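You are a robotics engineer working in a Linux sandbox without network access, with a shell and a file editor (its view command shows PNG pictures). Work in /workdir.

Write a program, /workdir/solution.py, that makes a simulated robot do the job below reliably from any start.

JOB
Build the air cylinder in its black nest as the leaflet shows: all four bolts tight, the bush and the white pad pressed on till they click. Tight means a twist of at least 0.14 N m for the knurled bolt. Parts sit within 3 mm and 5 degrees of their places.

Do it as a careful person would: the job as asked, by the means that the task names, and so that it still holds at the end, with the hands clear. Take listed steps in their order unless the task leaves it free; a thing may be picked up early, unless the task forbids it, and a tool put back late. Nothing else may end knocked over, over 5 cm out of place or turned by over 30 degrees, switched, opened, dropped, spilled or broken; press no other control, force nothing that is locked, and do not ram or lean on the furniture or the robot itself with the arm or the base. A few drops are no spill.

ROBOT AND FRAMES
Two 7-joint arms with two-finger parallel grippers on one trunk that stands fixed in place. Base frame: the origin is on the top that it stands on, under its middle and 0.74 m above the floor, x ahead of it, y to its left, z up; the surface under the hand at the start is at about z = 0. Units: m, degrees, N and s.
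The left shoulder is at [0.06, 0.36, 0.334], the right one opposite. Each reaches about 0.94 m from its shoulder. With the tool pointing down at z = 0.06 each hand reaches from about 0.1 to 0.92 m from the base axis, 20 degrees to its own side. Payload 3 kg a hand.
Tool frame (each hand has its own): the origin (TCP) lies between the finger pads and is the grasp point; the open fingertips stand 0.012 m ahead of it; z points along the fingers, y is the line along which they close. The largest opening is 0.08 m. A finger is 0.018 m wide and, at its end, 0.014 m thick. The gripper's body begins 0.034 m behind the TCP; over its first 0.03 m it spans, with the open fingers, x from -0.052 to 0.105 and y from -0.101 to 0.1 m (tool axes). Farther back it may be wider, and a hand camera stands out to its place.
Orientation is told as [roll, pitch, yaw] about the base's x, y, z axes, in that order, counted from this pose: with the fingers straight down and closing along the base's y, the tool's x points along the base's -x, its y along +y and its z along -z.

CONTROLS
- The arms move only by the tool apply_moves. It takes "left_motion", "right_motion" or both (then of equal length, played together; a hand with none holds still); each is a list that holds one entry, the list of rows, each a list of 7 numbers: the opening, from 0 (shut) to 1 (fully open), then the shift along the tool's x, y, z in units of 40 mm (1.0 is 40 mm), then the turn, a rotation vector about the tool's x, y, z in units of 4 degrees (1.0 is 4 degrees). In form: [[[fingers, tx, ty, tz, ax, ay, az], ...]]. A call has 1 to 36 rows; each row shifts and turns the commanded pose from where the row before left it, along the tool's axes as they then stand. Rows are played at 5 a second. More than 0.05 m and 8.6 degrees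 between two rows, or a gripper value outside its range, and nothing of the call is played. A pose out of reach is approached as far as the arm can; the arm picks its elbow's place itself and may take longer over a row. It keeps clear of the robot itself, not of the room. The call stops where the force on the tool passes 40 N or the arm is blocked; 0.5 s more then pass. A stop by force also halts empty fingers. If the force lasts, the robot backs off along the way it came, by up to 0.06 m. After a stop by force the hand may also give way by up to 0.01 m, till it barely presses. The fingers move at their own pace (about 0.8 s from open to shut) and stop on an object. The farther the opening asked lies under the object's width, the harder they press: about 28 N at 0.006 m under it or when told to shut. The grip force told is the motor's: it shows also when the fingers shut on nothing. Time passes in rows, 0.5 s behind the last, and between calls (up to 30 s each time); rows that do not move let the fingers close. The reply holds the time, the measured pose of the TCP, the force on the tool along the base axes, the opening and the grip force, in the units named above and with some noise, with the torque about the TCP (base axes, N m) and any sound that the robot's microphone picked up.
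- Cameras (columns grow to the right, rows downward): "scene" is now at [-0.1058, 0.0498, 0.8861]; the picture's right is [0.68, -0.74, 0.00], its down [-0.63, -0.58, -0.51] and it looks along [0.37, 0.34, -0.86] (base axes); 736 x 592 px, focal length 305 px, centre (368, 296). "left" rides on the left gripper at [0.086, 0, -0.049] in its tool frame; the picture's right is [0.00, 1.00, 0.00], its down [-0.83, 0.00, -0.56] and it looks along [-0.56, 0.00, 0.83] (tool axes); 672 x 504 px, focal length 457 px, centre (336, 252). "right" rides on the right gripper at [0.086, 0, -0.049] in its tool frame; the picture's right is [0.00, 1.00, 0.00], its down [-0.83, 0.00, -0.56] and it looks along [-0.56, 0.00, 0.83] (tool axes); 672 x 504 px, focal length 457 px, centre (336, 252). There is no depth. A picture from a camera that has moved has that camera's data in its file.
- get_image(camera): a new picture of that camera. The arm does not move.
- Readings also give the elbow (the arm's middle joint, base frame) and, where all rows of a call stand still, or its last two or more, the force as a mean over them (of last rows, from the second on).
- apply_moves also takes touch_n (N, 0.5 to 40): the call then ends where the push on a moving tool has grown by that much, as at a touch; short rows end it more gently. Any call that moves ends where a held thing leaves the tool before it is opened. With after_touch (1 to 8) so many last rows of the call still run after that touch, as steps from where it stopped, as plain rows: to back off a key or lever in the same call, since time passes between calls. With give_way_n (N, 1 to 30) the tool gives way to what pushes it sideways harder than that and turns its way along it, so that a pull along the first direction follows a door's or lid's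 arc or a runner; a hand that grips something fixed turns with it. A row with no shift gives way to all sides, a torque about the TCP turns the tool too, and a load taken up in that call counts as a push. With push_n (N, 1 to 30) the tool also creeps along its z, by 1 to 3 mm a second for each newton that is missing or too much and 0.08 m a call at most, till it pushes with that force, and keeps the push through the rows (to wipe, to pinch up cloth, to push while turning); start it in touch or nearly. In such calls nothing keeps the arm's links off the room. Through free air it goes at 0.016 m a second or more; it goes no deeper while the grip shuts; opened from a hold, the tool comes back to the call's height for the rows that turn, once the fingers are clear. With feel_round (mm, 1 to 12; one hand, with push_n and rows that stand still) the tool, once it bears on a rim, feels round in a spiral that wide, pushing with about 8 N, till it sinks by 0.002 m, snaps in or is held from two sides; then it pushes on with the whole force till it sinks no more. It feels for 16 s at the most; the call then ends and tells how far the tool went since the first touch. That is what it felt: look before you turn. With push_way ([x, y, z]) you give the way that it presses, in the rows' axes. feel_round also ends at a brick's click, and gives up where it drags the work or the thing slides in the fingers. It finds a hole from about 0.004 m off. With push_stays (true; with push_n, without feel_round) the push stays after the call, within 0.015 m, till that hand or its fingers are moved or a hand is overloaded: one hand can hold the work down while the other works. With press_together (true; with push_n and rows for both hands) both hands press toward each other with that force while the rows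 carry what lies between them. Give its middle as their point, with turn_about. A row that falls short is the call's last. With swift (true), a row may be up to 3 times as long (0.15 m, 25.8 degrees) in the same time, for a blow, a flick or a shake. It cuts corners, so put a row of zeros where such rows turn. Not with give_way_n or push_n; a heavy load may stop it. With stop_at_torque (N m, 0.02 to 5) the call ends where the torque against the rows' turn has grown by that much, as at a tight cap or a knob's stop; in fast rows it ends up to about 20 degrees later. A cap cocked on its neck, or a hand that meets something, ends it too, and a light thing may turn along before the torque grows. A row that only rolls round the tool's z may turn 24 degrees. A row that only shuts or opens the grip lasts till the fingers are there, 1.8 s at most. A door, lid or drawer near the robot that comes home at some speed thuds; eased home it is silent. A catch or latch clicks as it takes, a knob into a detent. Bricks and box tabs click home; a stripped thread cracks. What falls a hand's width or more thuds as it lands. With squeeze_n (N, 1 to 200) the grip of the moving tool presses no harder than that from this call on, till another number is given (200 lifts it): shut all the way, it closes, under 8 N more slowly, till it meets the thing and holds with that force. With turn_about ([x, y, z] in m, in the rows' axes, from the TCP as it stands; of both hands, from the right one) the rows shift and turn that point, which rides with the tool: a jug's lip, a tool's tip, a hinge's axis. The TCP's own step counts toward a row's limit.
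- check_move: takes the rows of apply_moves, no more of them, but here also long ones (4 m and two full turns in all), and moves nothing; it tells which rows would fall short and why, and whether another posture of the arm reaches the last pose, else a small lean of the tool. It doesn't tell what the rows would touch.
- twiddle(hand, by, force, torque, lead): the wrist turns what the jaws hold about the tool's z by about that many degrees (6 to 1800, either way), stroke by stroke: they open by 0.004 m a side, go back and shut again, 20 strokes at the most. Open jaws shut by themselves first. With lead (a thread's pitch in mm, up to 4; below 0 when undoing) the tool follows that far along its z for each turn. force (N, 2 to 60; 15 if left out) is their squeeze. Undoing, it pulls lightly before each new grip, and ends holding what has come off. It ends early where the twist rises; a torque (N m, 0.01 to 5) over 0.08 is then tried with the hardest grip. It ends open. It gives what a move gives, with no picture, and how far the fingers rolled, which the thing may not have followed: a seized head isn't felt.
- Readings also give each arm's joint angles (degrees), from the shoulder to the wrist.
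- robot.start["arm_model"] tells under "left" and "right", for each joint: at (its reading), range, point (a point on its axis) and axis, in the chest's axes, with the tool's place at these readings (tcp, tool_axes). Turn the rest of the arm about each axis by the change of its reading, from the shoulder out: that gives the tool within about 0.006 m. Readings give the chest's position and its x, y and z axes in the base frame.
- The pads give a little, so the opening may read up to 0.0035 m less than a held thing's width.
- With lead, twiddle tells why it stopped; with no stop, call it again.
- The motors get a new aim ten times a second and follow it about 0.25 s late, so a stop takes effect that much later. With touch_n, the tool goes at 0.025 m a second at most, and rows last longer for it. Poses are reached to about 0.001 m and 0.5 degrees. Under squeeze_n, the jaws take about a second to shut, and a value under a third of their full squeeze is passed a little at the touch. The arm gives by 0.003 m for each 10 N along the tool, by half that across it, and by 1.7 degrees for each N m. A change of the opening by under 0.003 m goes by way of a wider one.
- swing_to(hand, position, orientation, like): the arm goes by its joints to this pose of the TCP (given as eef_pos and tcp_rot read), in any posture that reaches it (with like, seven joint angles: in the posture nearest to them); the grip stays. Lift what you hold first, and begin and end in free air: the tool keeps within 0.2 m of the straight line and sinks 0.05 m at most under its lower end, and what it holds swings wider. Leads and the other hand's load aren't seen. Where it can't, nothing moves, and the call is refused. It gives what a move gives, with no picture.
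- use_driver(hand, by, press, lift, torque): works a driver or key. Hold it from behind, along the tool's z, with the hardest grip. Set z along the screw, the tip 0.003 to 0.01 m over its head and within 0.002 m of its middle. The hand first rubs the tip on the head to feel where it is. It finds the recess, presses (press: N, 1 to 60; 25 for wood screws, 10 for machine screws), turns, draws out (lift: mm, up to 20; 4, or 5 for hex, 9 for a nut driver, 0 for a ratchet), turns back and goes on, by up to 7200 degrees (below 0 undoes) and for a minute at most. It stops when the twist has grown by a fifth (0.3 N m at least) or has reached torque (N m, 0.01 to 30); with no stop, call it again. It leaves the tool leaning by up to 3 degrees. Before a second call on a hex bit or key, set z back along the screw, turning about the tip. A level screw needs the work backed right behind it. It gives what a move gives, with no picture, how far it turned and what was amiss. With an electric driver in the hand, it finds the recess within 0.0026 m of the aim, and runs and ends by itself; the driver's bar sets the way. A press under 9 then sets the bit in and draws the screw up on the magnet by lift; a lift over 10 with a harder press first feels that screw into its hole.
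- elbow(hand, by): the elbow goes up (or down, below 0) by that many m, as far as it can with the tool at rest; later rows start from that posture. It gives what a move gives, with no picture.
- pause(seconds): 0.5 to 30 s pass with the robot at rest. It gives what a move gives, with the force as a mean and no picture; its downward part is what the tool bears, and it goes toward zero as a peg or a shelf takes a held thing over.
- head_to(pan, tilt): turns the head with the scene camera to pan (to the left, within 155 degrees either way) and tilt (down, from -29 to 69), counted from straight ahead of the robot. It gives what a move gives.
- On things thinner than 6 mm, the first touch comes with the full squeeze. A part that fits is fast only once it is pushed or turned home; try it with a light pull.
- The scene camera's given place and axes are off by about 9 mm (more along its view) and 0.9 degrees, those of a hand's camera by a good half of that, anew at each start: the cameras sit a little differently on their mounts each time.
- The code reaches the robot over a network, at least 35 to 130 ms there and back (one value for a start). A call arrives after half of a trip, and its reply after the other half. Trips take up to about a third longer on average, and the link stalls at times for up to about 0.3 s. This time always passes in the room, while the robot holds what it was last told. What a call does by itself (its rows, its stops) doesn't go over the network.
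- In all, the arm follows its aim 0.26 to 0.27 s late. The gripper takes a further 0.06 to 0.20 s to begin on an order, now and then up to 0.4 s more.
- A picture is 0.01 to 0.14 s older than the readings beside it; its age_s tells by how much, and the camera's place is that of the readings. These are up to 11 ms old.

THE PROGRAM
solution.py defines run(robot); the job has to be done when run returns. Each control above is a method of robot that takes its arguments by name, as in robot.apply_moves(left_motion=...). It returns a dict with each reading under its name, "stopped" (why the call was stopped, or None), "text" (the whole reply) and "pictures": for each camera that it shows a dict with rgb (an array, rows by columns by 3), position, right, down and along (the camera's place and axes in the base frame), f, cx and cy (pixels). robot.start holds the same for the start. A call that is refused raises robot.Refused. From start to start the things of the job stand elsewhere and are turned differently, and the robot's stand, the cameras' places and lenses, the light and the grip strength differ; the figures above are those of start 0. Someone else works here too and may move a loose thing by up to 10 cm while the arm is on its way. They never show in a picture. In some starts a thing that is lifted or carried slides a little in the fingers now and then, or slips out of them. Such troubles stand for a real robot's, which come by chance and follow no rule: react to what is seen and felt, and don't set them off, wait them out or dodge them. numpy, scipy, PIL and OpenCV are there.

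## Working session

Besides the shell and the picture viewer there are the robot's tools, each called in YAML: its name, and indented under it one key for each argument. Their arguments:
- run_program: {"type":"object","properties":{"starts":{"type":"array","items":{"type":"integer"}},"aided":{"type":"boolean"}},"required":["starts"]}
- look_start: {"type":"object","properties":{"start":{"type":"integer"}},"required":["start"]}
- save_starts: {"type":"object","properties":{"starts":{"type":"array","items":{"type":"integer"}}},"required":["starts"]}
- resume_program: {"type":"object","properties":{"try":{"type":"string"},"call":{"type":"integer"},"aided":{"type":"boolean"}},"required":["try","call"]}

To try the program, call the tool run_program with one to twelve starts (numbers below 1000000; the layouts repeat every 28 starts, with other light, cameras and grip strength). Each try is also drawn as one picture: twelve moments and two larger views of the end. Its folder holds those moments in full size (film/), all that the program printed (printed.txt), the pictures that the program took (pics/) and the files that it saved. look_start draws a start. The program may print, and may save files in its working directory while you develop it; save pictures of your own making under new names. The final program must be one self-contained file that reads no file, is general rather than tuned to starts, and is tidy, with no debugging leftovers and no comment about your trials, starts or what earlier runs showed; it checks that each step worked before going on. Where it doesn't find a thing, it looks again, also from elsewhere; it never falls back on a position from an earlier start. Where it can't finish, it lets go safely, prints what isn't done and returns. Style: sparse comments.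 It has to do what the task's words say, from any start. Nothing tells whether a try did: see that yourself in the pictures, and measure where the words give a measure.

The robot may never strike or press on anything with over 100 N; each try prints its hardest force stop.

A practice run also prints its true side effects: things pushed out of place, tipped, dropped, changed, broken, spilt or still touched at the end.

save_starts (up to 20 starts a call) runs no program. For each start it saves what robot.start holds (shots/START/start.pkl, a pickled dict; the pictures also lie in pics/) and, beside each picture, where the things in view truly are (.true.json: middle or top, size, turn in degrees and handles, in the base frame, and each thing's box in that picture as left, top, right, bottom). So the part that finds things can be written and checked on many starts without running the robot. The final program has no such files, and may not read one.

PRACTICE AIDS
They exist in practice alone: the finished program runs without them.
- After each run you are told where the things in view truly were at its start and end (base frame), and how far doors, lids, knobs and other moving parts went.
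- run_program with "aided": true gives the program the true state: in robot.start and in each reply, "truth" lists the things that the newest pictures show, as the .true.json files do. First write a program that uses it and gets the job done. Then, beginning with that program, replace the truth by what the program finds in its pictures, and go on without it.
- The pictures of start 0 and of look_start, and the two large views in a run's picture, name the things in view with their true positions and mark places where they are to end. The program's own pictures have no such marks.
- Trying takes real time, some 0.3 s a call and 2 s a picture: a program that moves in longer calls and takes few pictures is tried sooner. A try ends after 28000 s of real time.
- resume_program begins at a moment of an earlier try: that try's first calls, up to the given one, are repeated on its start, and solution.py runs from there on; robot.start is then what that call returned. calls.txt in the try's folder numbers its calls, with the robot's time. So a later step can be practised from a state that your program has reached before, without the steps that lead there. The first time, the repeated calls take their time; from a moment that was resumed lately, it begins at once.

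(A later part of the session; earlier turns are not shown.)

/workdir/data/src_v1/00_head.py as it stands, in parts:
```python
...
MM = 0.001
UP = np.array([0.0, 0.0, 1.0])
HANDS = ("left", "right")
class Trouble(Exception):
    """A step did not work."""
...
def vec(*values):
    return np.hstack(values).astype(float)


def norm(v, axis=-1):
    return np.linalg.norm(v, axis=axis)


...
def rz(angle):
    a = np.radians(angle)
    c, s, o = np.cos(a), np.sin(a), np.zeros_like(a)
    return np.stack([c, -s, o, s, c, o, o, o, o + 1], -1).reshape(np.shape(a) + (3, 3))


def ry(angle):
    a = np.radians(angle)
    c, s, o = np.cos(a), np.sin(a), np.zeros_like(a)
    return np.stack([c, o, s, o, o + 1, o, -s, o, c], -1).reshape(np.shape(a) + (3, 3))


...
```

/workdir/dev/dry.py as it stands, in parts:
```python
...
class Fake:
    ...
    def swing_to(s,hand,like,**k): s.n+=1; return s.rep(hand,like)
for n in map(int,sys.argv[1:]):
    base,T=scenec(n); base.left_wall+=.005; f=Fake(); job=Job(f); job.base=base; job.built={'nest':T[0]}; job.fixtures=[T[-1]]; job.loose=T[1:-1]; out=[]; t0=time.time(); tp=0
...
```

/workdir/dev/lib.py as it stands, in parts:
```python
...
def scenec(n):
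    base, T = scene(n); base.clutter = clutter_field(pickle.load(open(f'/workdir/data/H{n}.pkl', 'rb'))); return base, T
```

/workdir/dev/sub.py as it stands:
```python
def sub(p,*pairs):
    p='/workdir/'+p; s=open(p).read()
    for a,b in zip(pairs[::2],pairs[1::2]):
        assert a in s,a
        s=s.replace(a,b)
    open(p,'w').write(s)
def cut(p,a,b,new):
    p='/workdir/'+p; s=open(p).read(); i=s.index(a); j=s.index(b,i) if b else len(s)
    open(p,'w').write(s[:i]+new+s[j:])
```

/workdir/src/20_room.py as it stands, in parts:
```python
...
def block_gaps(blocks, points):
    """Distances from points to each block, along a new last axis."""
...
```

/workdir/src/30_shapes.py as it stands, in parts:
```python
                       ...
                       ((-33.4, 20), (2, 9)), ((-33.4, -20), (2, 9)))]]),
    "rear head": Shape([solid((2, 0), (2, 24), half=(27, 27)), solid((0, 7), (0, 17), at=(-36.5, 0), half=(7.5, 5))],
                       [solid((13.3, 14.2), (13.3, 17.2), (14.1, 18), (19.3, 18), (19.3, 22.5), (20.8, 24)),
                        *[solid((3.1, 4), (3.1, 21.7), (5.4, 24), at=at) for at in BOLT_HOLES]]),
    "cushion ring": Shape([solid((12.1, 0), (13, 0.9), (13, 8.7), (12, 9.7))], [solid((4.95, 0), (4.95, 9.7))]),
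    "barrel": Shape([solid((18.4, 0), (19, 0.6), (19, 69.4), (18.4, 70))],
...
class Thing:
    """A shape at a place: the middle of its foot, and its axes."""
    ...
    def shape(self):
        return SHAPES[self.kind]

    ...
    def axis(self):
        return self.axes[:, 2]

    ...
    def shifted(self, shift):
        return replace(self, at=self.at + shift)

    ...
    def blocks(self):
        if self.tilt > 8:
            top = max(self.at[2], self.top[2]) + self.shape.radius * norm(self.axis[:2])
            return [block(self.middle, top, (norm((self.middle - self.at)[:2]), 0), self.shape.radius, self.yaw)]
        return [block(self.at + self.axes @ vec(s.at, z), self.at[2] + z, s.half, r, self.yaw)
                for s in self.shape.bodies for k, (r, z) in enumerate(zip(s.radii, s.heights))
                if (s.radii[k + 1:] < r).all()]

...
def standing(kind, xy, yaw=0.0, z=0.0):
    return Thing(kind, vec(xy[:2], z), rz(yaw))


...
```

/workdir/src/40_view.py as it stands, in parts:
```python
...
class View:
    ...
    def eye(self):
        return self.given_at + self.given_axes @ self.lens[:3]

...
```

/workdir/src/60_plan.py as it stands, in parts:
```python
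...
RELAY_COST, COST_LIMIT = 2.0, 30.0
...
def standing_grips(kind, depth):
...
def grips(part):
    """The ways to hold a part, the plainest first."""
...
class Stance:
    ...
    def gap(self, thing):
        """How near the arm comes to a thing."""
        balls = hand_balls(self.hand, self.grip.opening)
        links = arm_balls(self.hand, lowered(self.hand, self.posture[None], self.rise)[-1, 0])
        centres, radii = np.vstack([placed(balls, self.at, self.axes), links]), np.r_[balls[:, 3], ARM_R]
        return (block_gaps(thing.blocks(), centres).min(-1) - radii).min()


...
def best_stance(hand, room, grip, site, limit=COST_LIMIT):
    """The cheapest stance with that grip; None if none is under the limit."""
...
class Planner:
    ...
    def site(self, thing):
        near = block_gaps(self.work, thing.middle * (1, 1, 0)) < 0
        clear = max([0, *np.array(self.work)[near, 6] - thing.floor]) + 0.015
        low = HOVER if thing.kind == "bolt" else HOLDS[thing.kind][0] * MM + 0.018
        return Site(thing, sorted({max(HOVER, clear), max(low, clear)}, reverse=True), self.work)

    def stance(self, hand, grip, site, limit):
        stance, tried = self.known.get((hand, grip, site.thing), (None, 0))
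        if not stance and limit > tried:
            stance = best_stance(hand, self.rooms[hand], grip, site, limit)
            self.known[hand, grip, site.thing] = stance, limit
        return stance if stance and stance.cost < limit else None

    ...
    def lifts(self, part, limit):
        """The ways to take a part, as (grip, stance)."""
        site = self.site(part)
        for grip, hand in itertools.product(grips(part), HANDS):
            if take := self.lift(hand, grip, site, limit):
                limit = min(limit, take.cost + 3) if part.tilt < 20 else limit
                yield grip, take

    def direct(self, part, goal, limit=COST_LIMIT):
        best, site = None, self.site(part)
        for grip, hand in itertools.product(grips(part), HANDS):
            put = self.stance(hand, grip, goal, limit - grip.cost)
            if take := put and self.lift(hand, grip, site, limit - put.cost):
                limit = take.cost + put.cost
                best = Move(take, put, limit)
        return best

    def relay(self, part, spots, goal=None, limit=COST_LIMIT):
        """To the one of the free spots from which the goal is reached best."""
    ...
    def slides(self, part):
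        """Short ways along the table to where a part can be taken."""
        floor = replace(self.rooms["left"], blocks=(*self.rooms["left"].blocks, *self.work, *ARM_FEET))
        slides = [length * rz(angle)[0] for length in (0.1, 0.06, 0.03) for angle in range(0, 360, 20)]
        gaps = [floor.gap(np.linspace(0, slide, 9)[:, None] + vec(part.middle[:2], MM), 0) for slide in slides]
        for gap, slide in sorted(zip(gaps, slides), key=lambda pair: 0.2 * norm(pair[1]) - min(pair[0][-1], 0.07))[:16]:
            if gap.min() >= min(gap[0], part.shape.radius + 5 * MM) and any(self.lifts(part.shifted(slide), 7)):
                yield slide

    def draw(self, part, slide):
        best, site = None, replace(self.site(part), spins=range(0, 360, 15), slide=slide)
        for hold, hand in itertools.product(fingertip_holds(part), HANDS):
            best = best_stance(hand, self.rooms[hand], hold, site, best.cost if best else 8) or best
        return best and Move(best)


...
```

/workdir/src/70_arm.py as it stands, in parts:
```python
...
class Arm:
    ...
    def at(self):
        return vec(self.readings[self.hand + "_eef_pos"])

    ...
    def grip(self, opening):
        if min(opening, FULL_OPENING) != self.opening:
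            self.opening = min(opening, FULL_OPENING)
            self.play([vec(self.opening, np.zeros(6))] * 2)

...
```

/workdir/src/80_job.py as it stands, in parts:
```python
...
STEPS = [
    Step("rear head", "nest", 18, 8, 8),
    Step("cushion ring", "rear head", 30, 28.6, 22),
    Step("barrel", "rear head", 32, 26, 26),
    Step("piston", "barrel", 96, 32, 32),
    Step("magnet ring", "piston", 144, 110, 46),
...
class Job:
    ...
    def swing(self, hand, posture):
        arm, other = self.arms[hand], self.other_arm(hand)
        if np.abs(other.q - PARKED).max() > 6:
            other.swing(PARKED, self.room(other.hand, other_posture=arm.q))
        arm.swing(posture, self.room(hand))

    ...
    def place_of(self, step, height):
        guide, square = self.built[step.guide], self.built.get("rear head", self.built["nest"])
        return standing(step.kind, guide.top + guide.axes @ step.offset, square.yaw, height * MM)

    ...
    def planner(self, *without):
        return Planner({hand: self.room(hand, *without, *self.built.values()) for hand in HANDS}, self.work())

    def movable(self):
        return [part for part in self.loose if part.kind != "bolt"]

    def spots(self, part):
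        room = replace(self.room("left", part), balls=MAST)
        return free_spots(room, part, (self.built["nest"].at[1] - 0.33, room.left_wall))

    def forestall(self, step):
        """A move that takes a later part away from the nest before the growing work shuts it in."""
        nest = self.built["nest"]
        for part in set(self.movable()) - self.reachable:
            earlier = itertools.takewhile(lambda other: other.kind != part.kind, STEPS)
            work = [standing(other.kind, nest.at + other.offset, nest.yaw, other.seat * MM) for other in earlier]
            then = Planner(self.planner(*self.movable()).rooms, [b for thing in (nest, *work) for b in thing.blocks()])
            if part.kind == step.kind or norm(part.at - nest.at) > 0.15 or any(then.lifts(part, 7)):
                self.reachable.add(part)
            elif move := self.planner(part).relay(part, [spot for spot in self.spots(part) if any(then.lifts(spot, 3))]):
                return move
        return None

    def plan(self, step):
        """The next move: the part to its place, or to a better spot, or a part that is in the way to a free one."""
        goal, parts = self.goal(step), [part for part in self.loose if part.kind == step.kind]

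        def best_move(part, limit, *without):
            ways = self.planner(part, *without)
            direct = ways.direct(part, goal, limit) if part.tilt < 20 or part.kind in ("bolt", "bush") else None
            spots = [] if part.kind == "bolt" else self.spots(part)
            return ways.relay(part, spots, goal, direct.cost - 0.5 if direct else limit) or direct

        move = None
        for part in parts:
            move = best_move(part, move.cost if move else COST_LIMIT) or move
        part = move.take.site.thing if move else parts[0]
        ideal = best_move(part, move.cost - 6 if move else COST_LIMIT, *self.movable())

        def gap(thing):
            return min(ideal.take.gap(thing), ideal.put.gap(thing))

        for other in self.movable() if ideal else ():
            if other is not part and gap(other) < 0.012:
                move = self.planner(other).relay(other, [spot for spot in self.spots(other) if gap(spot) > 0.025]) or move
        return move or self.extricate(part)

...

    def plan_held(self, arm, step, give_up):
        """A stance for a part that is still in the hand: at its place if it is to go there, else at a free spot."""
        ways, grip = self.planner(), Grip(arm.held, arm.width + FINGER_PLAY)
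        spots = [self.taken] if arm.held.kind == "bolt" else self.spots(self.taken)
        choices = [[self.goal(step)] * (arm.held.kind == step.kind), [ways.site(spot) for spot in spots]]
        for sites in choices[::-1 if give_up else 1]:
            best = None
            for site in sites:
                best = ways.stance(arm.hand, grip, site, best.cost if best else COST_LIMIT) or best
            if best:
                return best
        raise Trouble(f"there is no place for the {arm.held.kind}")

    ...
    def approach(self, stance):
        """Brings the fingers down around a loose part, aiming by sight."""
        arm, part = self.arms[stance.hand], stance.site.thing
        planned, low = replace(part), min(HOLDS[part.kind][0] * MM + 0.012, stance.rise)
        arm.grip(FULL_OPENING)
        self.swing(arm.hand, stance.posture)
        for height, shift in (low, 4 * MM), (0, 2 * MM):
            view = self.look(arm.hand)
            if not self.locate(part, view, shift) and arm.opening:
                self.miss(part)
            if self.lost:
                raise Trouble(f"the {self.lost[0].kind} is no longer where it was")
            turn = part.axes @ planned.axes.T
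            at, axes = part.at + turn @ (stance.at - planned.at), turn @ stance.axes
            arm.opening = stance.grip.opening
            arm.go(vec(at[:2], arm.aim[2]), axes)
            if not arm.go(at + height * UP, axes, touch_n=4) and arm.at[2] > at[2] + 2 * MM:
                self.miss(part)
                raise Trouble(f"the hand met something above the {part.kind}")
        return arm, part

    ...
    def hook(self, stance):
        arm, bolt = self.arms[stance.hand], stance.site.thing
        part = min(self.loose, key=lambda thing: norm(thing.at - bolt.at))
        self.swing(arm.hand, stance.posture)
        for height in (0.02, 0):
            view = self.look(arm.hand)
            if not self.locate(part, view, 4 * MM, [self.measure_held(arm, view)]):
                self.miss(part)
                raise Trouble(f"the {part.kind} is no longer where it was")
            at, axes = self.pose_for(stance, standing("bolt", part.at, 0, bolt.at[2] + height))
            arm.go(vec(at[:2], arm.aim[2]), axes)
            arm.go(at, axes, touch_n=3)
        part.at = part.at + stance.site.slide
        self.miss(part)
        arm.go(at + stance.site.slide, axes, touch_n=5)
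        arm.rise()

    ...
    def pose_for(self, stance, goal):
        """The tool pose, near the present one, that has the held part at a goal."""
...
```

```bash
cd /workdir; export OMP_NUM_THREADS=1; cat > /tmp/t.py <<'E'
exec(open('/workdir/dev/dry.py').read().split('for n in map')[0])
base,T=scenec(8); base.left_wall+=.005; f=Fake(); job=Job(f); job.base=base; job.built={'nest':T[0]}; job.fixtures=[T[-1]]; job.loose=[t for t in T[1:-1] if t.kind!='rear head']
job.built['rear head']=job.place_of(STEPS[0],8)
part=[t for t in T if t.kind=='cushion ring'][0]; ways=job.planner(part)
for d in (.1,0),(.094,-.034),(.077,-.064):
  for lean in (25,40):
    for head in (-60,-30,0):
        ax=rz(head)@ry(lean); hook = replace(ways.site(Thing("bolt", part.top-5*MM*ax[:,2], ax)), slide=vec(d,0), rises=(.07,.03))
        print(d,lean,head,[[(h[0],round(np.degrees(np.arcsin(g.held.axis[0]))),round(s.cost)) for g in standing_grips('bolt',.014) for h in HANDS if (s:=best_stance(h,w.rooms[h],g,hook))][:4] for w in (ways,job.planner(*job.movable()))])
E
python /tmp/t.py
```

```text
(0.1, 0) 25 -60 [[], []]
(0.1, 0) 25 -30 [[], []]
(0.1, 0) 25 0 [[], []]
(0.1, 0) 40 -60 [[], []]
(0.1, 0) 40 -30 [[], [('l', 12, 4), ('l', 18, 3), ('l', 24, 2)]]
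(0.1, 0) 40 0 [[], []]
(0.094, -0.034) 25 -60 [[], []]
(0.094, -0.034) 25 -30 [[], []]
(0.094, -0.034) 25 0 [[], []]
(0.094, -0.034) 40 -60 [[], []]
(0.094, -0.034) 40 -30 [[], [('l', 12, 4), ('l', 18, 3), ('l', 24, 2)]]
(0.094, -0.034) 40 0 [[], []]
(0.077, -0.064) 25 -60 [[], []]
(0.077, -0.064) 25 -30 [[], []]
(0.077, -0.064) 25 0 [[], []]
(0.077, -0.064) 40 -60 [[], []]
(0.077, -0.064) 40 -30 [[], [('l', 12, 4), ('l', 18, 3), ('r', 18, 9), ('l', 24, 2)]]
(0.077, -0.064) 40 0 [[], []]
```

```bash
cd /workdir; cat > /tmp/p.py <<'E'
exec(open('/workdir/dev/sub.py').read())
J='src/80_job.py'
sub('src/60_plan.py','''        for gap, slide in sorted(zip(gaps, slides), key=lambda pair: 0.2 * norm(pair[1]) - min(pair[0][-1], 0.07))[:16]:
            if gap.min() >= min(gap[0], part.shape.radius + 5 * MM) and any(self.lifts(part.shifted(slide), 7)):
''','''        for gap, slide in sorted(zip(gaps, slides), key=lambda pair: 0.2 * norm(pair[1]) - min(pair[0][-1], 0.07)):
            if gap.min() >= min(gap[0], part.shape.radius + 5 * MM) and self.is_handy(part.shifted(slide), 6):
''','''    def direct(self, part, goal''','''    def is_handy(self, part, limit):
        site = self.site(part)
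        return any(self.stance(hand, grip, site, limit) for grip in grips(part) if grip.cost < 1 for hand in HANDS)

    def direct(self, part, goal''','''        return (block_gaps(thing.blocks(), centres).min(-1) - radii).min()
''','''        return (block_gaps(thing.blocks(), np.linspace(centres, centres + self.site.slide, 9)).min(-1) - radii).min()
''')
sub(J,'any(then.lifts(spot, 3))','then.is_handy(spot, 3)')
cut(J,'        ideal = best_move(part, move.cost - 6','    def plan_held','''        move = (self.make_room(part, best_move(part, move.cost - 6 if move else COST_LIMIT, *self.movable())) or move
                or self.extricate(part) or self.make_room(part, self.extricate(part, *self.movable())))
        if not move:
            raise Trouble(f"no arm gets at the {step.kind}")
        return move

    def make_room(self, part, wanted):
        """A move that takes another part out of the way of the wanted one."""
        def gap(thing):
            return min(stance.gap(thing) for stance in (wanted.take, wanted.put) if stance)

        for other in sorted(self.movable(), key=gap) if wanted else ():
            if other is not part and gap(other) < 0.012:
                if move := self.planner(other).relay(other, [spot for spot in self.spots(other) if gap(spot) > 0.025]):
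                    return move
        return None

    def extricate(self, part, *without):
        """A move that draws a part out of a tight place: with a fingertip, or with a bolt in its hole."""
        ways = self.planner(part, *without)
        bolts = [bolt for bolt in self.loose if bolt.kind == "bolt" and bolt.tilt < 20]
        for slide in itertools.islice(ways.slides(part), 5):
            move = ways.draw(part, slide)
            if not move and bolts and part.shape.hollows and part.tilt < 20:
                bolt = min(bolts, key=lambda bolt: norm(bolt.at - part.at))
                hooks = self.planner(part, bolt, *without)
                for axes in (np.eye(3), *rz(np.arange(0, 360, 15)) @ ry(40.0)):
                    site = replace(hooks.site(Thing("bolt", part.top - 5 * MM * axes[:, 2], axes)), slide=slide)
                    move = hooks.direct(bolt, site, move.cost if move else COST_LIMIT) or move
            if move:
                return move
        return None

''')
sub(J,'''self.pose_for(stance, standing("bolt", part.at, 0, bolt.at[2] + height))''','''self.pose_for(stance, bolt.shifted(part.at - planned + height * UP))''',
'''        self.swing(arm.hand, stance.posture)
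        for height in (0.02, 0):''','''        planned = part.at
        self.swing(arm.hand, stance.posture)
        for height in (0.02, 0):''')
E
python /tmp/p.py; dev/mk.sh; export OMP_NUM_THREADS=1; timeout 500 python dev/dry.py 8
```

```text
8 r12:2/1 HOOK-cushion ring[ 76.6  -64.28   0.  ]r1/3 l6:6/2 r:0/0 l12:1/1 l-18:3/1 r:0/1 r30:2/2 r6:1/1 r:0/0 r:0/0 r:0/0 r:0/0 r:0/0 r12:1/1 swings 138 cpu 90 7
```

```bash
cd /workdir && ls && wc -l src/*.py dev/* && cat src/00_head.py src/10_kin.py
```

```text
__pycache__
data
dev
pics
runs
shots
solution.py
src
start0
    70 src/00_head.py
   117 src/10_kin.py
   129 src/20_room.py
   217 src/30_shapes.py
   255 src/40_view.py
   130 src/50_find.py
   290 src/60_plan.py
   144 src/70_arm.py
   571 src/80_job.py
    49 dev/ba0.py
    42 dev/base.py
    40 dev/cal0.py
    13 dev/calall.py
    12 dev/clut.py
    16 dev/det.py
    13 dev/detsum.py
    28 dev/dry.py
    14 dev/e1.py
    38 dev/e2.py
    13 dev/e3.py
    37 dev/e4.py
    60 dev/e5.py
    13 dev/e6.py
    17 dev/e7.py
    38 dev/e8.py
    19 dev/e9.py
    18 dev/hard.py
    16 dev/held.py
    83 dev/hook.py
    43 dev/kin.py
  3223 dev/leaflet.png
     3 dev/lg.sh
    84 dev/lib.py
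    35 dev/meas.py
     6 dev/mk.sh
    16 dev/mont.py
    22 dev/plan0.py
    29 dev/prof.py
    12 dev/ref.py
     9 dev/show.py
     3 dev/st.sh
     9 dev/sub.py
     2 dev/tw.sh
    21 dev/why.py
  6019 total
"""Builds the air cylinder in its nest, in the leaflet's order.

Lengths are in metres and angles in degrees, in the robot's base frame unless said otherwise.
"""
import itertools
from contextlib import suppress
from dataclasses import dataclass, replace
from functools import cache, cached_property, partial

import cv2
import numpy as np
from scipy import ndimage
from scipy.spatial.transform import Rotation

MM = 0.001
UP = np.array([0.0, 0.0, 1.0])
HANDS = ("left", "right")


class Trouble(Exception):
    """A step did not work."""


class Dropped(Trouble):
    """The hand has lost its part."""


def vec(*values):
    return np.hstack(values).astype(float)


def norm(v, axis=-1):
    return np.linalg.norm(v, axis=axis)


def unit(v):
    return v / np.maximum(norm(v)[..., None], 1e-12)


def wrap(angle, period=360.0):
    return (angle + period / 2) % period - period / 2


def rz(angle):
    a = np.radians(angle)
    c, s, o = np.cos(a), np.sin(a), np.zeros_like(a)
    return np.stack([c, -s, o, s, c, o, o, o, o + 1], -1).reshape(np.shape(a) + (3, 3))


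def ry(angle):
    a = np.radians(angle)
    c, s, o = np.cos(a), np.sin(a), np.zeros_like(a)
    return np.stack([c, o, s, o, o + 1, o, -s, o, c], -1).reshape(np.shape(a) + (3, 3))


def turned(rotvec):
    return Rotation.from_rotvec(rotvec, degrees=True).as_matrix()


def turn_of(R):
    return Rotation.from_matrix(R).as_rotvec(degrees=True)


DOWN = np.diag([-1.0, 1.0, -1.0])


def tool_axes(yaw, pitch=0.0):
    return rz(yaw) @ ry(pitch) @ DOWN


# ---------------------------------------------------------------- the arms' geometry
# The left arm is the mirror image of the right one.

SIDE = {"left": vec(1, -1, 1), "right": vec(1, 1, 1)}
SENSE = {"left": vec(-1, 1, -1, 1, -1, 1, -1), "right": np.ones(7)}
SHOULDER = vec(0.06, -0.36, 0.334)
UPPER_ARM, FOREARM, WRIST = vec(0.0825, 0, 0.316), vec(-0.0825, 0, 0.384), vec(-0.088, 0, 0.207)
Q_MIN, Q_MAX = vec(-164, -99, -164, 6, -164, -33, -209), vec(164, 99, 164, 174, 164, 179, 119)
CAMERA_AT, CAMERA_AXES = vec(0.086, 0, -0.049), ry(-34.09) @ rz(90.0)
TIP = 0.012
FULL_OPENING = 0.08

# Balls that cover the links: link, centre and radius in mm.
LINK_BALLS = np.array([
    [0, 0, 0, -300, 80], [0, -70, 0, -300, 85], [0, 0, 0, -235, 68],
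    [1, 0, 0, -180, 60], [1, 0, -5, -130, 60], [1, 0, -45, -70, 58], [1, 0, -30, 0, 60], [1, 0, -75, 0, 58],
    [2, 0, 75, 0, 58], [2, 0, 30, 0, 60], [2, 0, 45, 70, 58], [2, 0, 5, 130, 60], [2, 0, 0, 190, 60],
    [3, -70, 10, -75, 57], [3, -35, 45, -35, 53], [3, 0, 20, 0, 56], [3, 0, 60, 0, 55],
    [4, 0, -20, 0, 56], [4, 0, -60, 0, 55], [4, -35, -45, 35, 53], [4, -70, -10, 75, 57], [4, -82, 0, 120, 60],
    [5, 0, 0, -220, 58], [5, 0, 40, -180, 48], [5, 0, 75, -140, 32], [5, 0, 88, -100, 32], [5, 0, 92, -60, 36],
    [5, 0, 82, 0, 51], [5, 0, 40, 0, 52],
    [6, 0, 0, 0, 52], [6, -45, 0, 0, 48], [6, -88, 0, -38, 48], [6, -88, 0, 15, 48], [6, -88, 0, 70, 48],
], float)
BALL_LINK, BALL_AT, BALL_R = LINK_BALLS[:, 0].astype(int), LINK_BALLS[:, 1:4] * MM, LINK_BALLS[:, 4] * MM

# Balls that cover the gripper's body and its camera, in the tool frame.
PALM = MM * np.array(
    [[0, y, -66, 32] for y in np.linspace(-72, 72, 7)] + [[0, y, -92, 32] for y in np.linspace(-70, 70, 5)]
    + [[0, -60, -125, 30], [-27, 0, -60, 26], [60, 0, -105, 18], [85, 0, -88, 18], [92, 0, -62, 27]])


def link_frames(hand, q):
    """Origins and axes of links 0 to 6 and of the tool, for one posture or many."""
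    t = np.moveaxis(np.asarray(q, float) * SENSE[hand], -1, 0)
    axes = [rz(0 * t[0])]
    for turn, angle in zip((rz, ry, rz, ry, rz, ry, rz), t):
        axes.append(axes[-1] @ turn(angle))
    shoulder = axes[0] @ (SHOULDER * SIDE[hand])
    elbow = shoulder + axes[3] @ UPPER_ARM
    wrist = elbow + axes[4] @ FOREARM
    origins = [shoulder] * 3 + [elbow] * 2 + [wrist] * 2 + [wrist + axes[6] @ WRIST]
    return np.stack(origins, -2), np.stack(axes, -3)


def tool_pose(hand, q):
    origins, axes = link_frames(hand, q)
    return origins[..., 7, :], axes[..., 7, :, :]


def arm_balls(hand, q):
    """Centres of the link balls followed by the palm balls."""
    origins, axes = link_frames(hand, q)
    link = np.r_[BALL_LINK, [7] * len(PALM)]
    local = np.vstack([BALL_AT, PALM[:, :3]]) * SIDE[hand]
    return origins[..., link, :] + np.einsum("...kij,kj->...ki", axes[..., link, :, :], local)


ARM_R = np.r_[BALL_R, PALM[:, 3]]


@cache
def hand_balls(hand, opening):
    """A finer cover of the gripper in the tool frame: palm, its lower face, camera and fingers."""
    face = [[x, y, -39, 5] for x in np.linspace(-20, 20, 5) for y in np.linspace(-97, 97, 19)]
    face += [[x, y, z, 5] for x, z in ((-34, -39), (-47, -39), (-47, -58)) for y in (-15, 0, 15)]
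    camera = [[x, y, -42 - 0.67 * (102 - x), 5] for x in (70, 81, 92, 102) for y in (-17, -6, 6, 17)]
    fingers = [[x, side * (opening / MM / 2 + y), z, 3]
               for side in (1, -1) for x in (-6.5, 0, 6.5)
               for z, thick in ((9, 14), (2, 16), (-6, 19), (-14, 23), (-22, 26), (-30, 27))
               for y in (3, thick - 3)]
    return np.vstack([PALM * vec(SIDE[hand], 1), MM * np.array(face + camera + fingers)])


def postures(hand, p, R, step=2.0):
    """All postures that put the tool at a pose, sampled over the last joint."""
    last = np.arange(Q_MIN[6], Q_MAX[6], step)
    t7, branch = np.tile(last * SENSE[hand][6], 2), np.repeat([1, -1], len(last))
    R6 = R @ rz(-t7)
    reach = p - R6 @ WRIST - SHOULDER * SIDE[hand]
    a, b = norm(UPPER_ARM), norm(FOREARM)
    with np.errstate(invalid="ignore"):
        t4 = np.degrees(np.arccos((norm(reach) ** 2 - a * a - b * b) / (2 * a * b))
                        + np.arctan2(UPPER_ARM[0], UPPER_ARM[2]) - np.arctan2(FOREARM[0], FOREARM[2]))
        v4, v6 = ry(-t4) @ UPPER_ARM + FOREARM, np.einsum("nji,nj->ni", R6, reach)
        t6 = np.degrees(branch * np.arccos(v4[:, 2] / np.hypot(v6[:, 0], v6[:, 2]))
                        - np.arctan2(v6[:, 0], v6[:, 2]))
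        t6 = wrap(t6 - 90) + 90
        v5 = np.einsum("nij,nj->ni", ry(t6), v6)
        t5 = wrap(np.degrees(np.arctan2(v4[:, 1], v4[:, 0]) - np.arctan2(v5[:, 1], v5[:, 0])))
    R3 = R6 @ ry(-t6) @ rz(-t5) @ ry(-t4)
    found = []
    for s in (1, -1):
        t1, t3 = np.arctan2(s * R3[:, 1, 2], s * R3[:, 0, 2]), np.arctan2(s * R3[:, 2, 1], -s * R3[:, 2, 0])
        t2 = s * np.arccos(np.clip(R3[:, 2, 2], -1, 1))
        found.append(np.stack([*np.degrees([t1, t2, t3]), t4, t5, t6, t7], 1) * SENSE[hand])
    q = np.concatenate(found)
    return q[joint_room(q) >= 0]


def joint_room(q):
    return np.minimum(q - Q_MIN, Q_MAX - q).min(-1)


def jacobian(hand, q):
    origins, axes = link_frames(hand, q)
    spin = np.stack([axes[..., k + 1, :, 2 - k % 2] for k in range(7)], -2) * SENSE[hand][:, None]
    shift = np.cross(spin, origins[..., 7:, :] - origins[..., 1:, :])
    return np.swapaxes(np.concatenate([shift, spin], -1), -1, -2)


def own_gap(balls):
    """Least gap between the parts of one arm that can meet."""
    link = np.r_[BALL_LINK, [7] * len(PALM)]
    i, j = np.nonzero((link[:, None] <= 2) & (link >= 5) | (link[:, None] == 5) & (link == 7))
    return (norm(balls[..., i, :] - balls[..., j, :]) - ARM_R[i] - ARM_R[j]).min(-1)
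```

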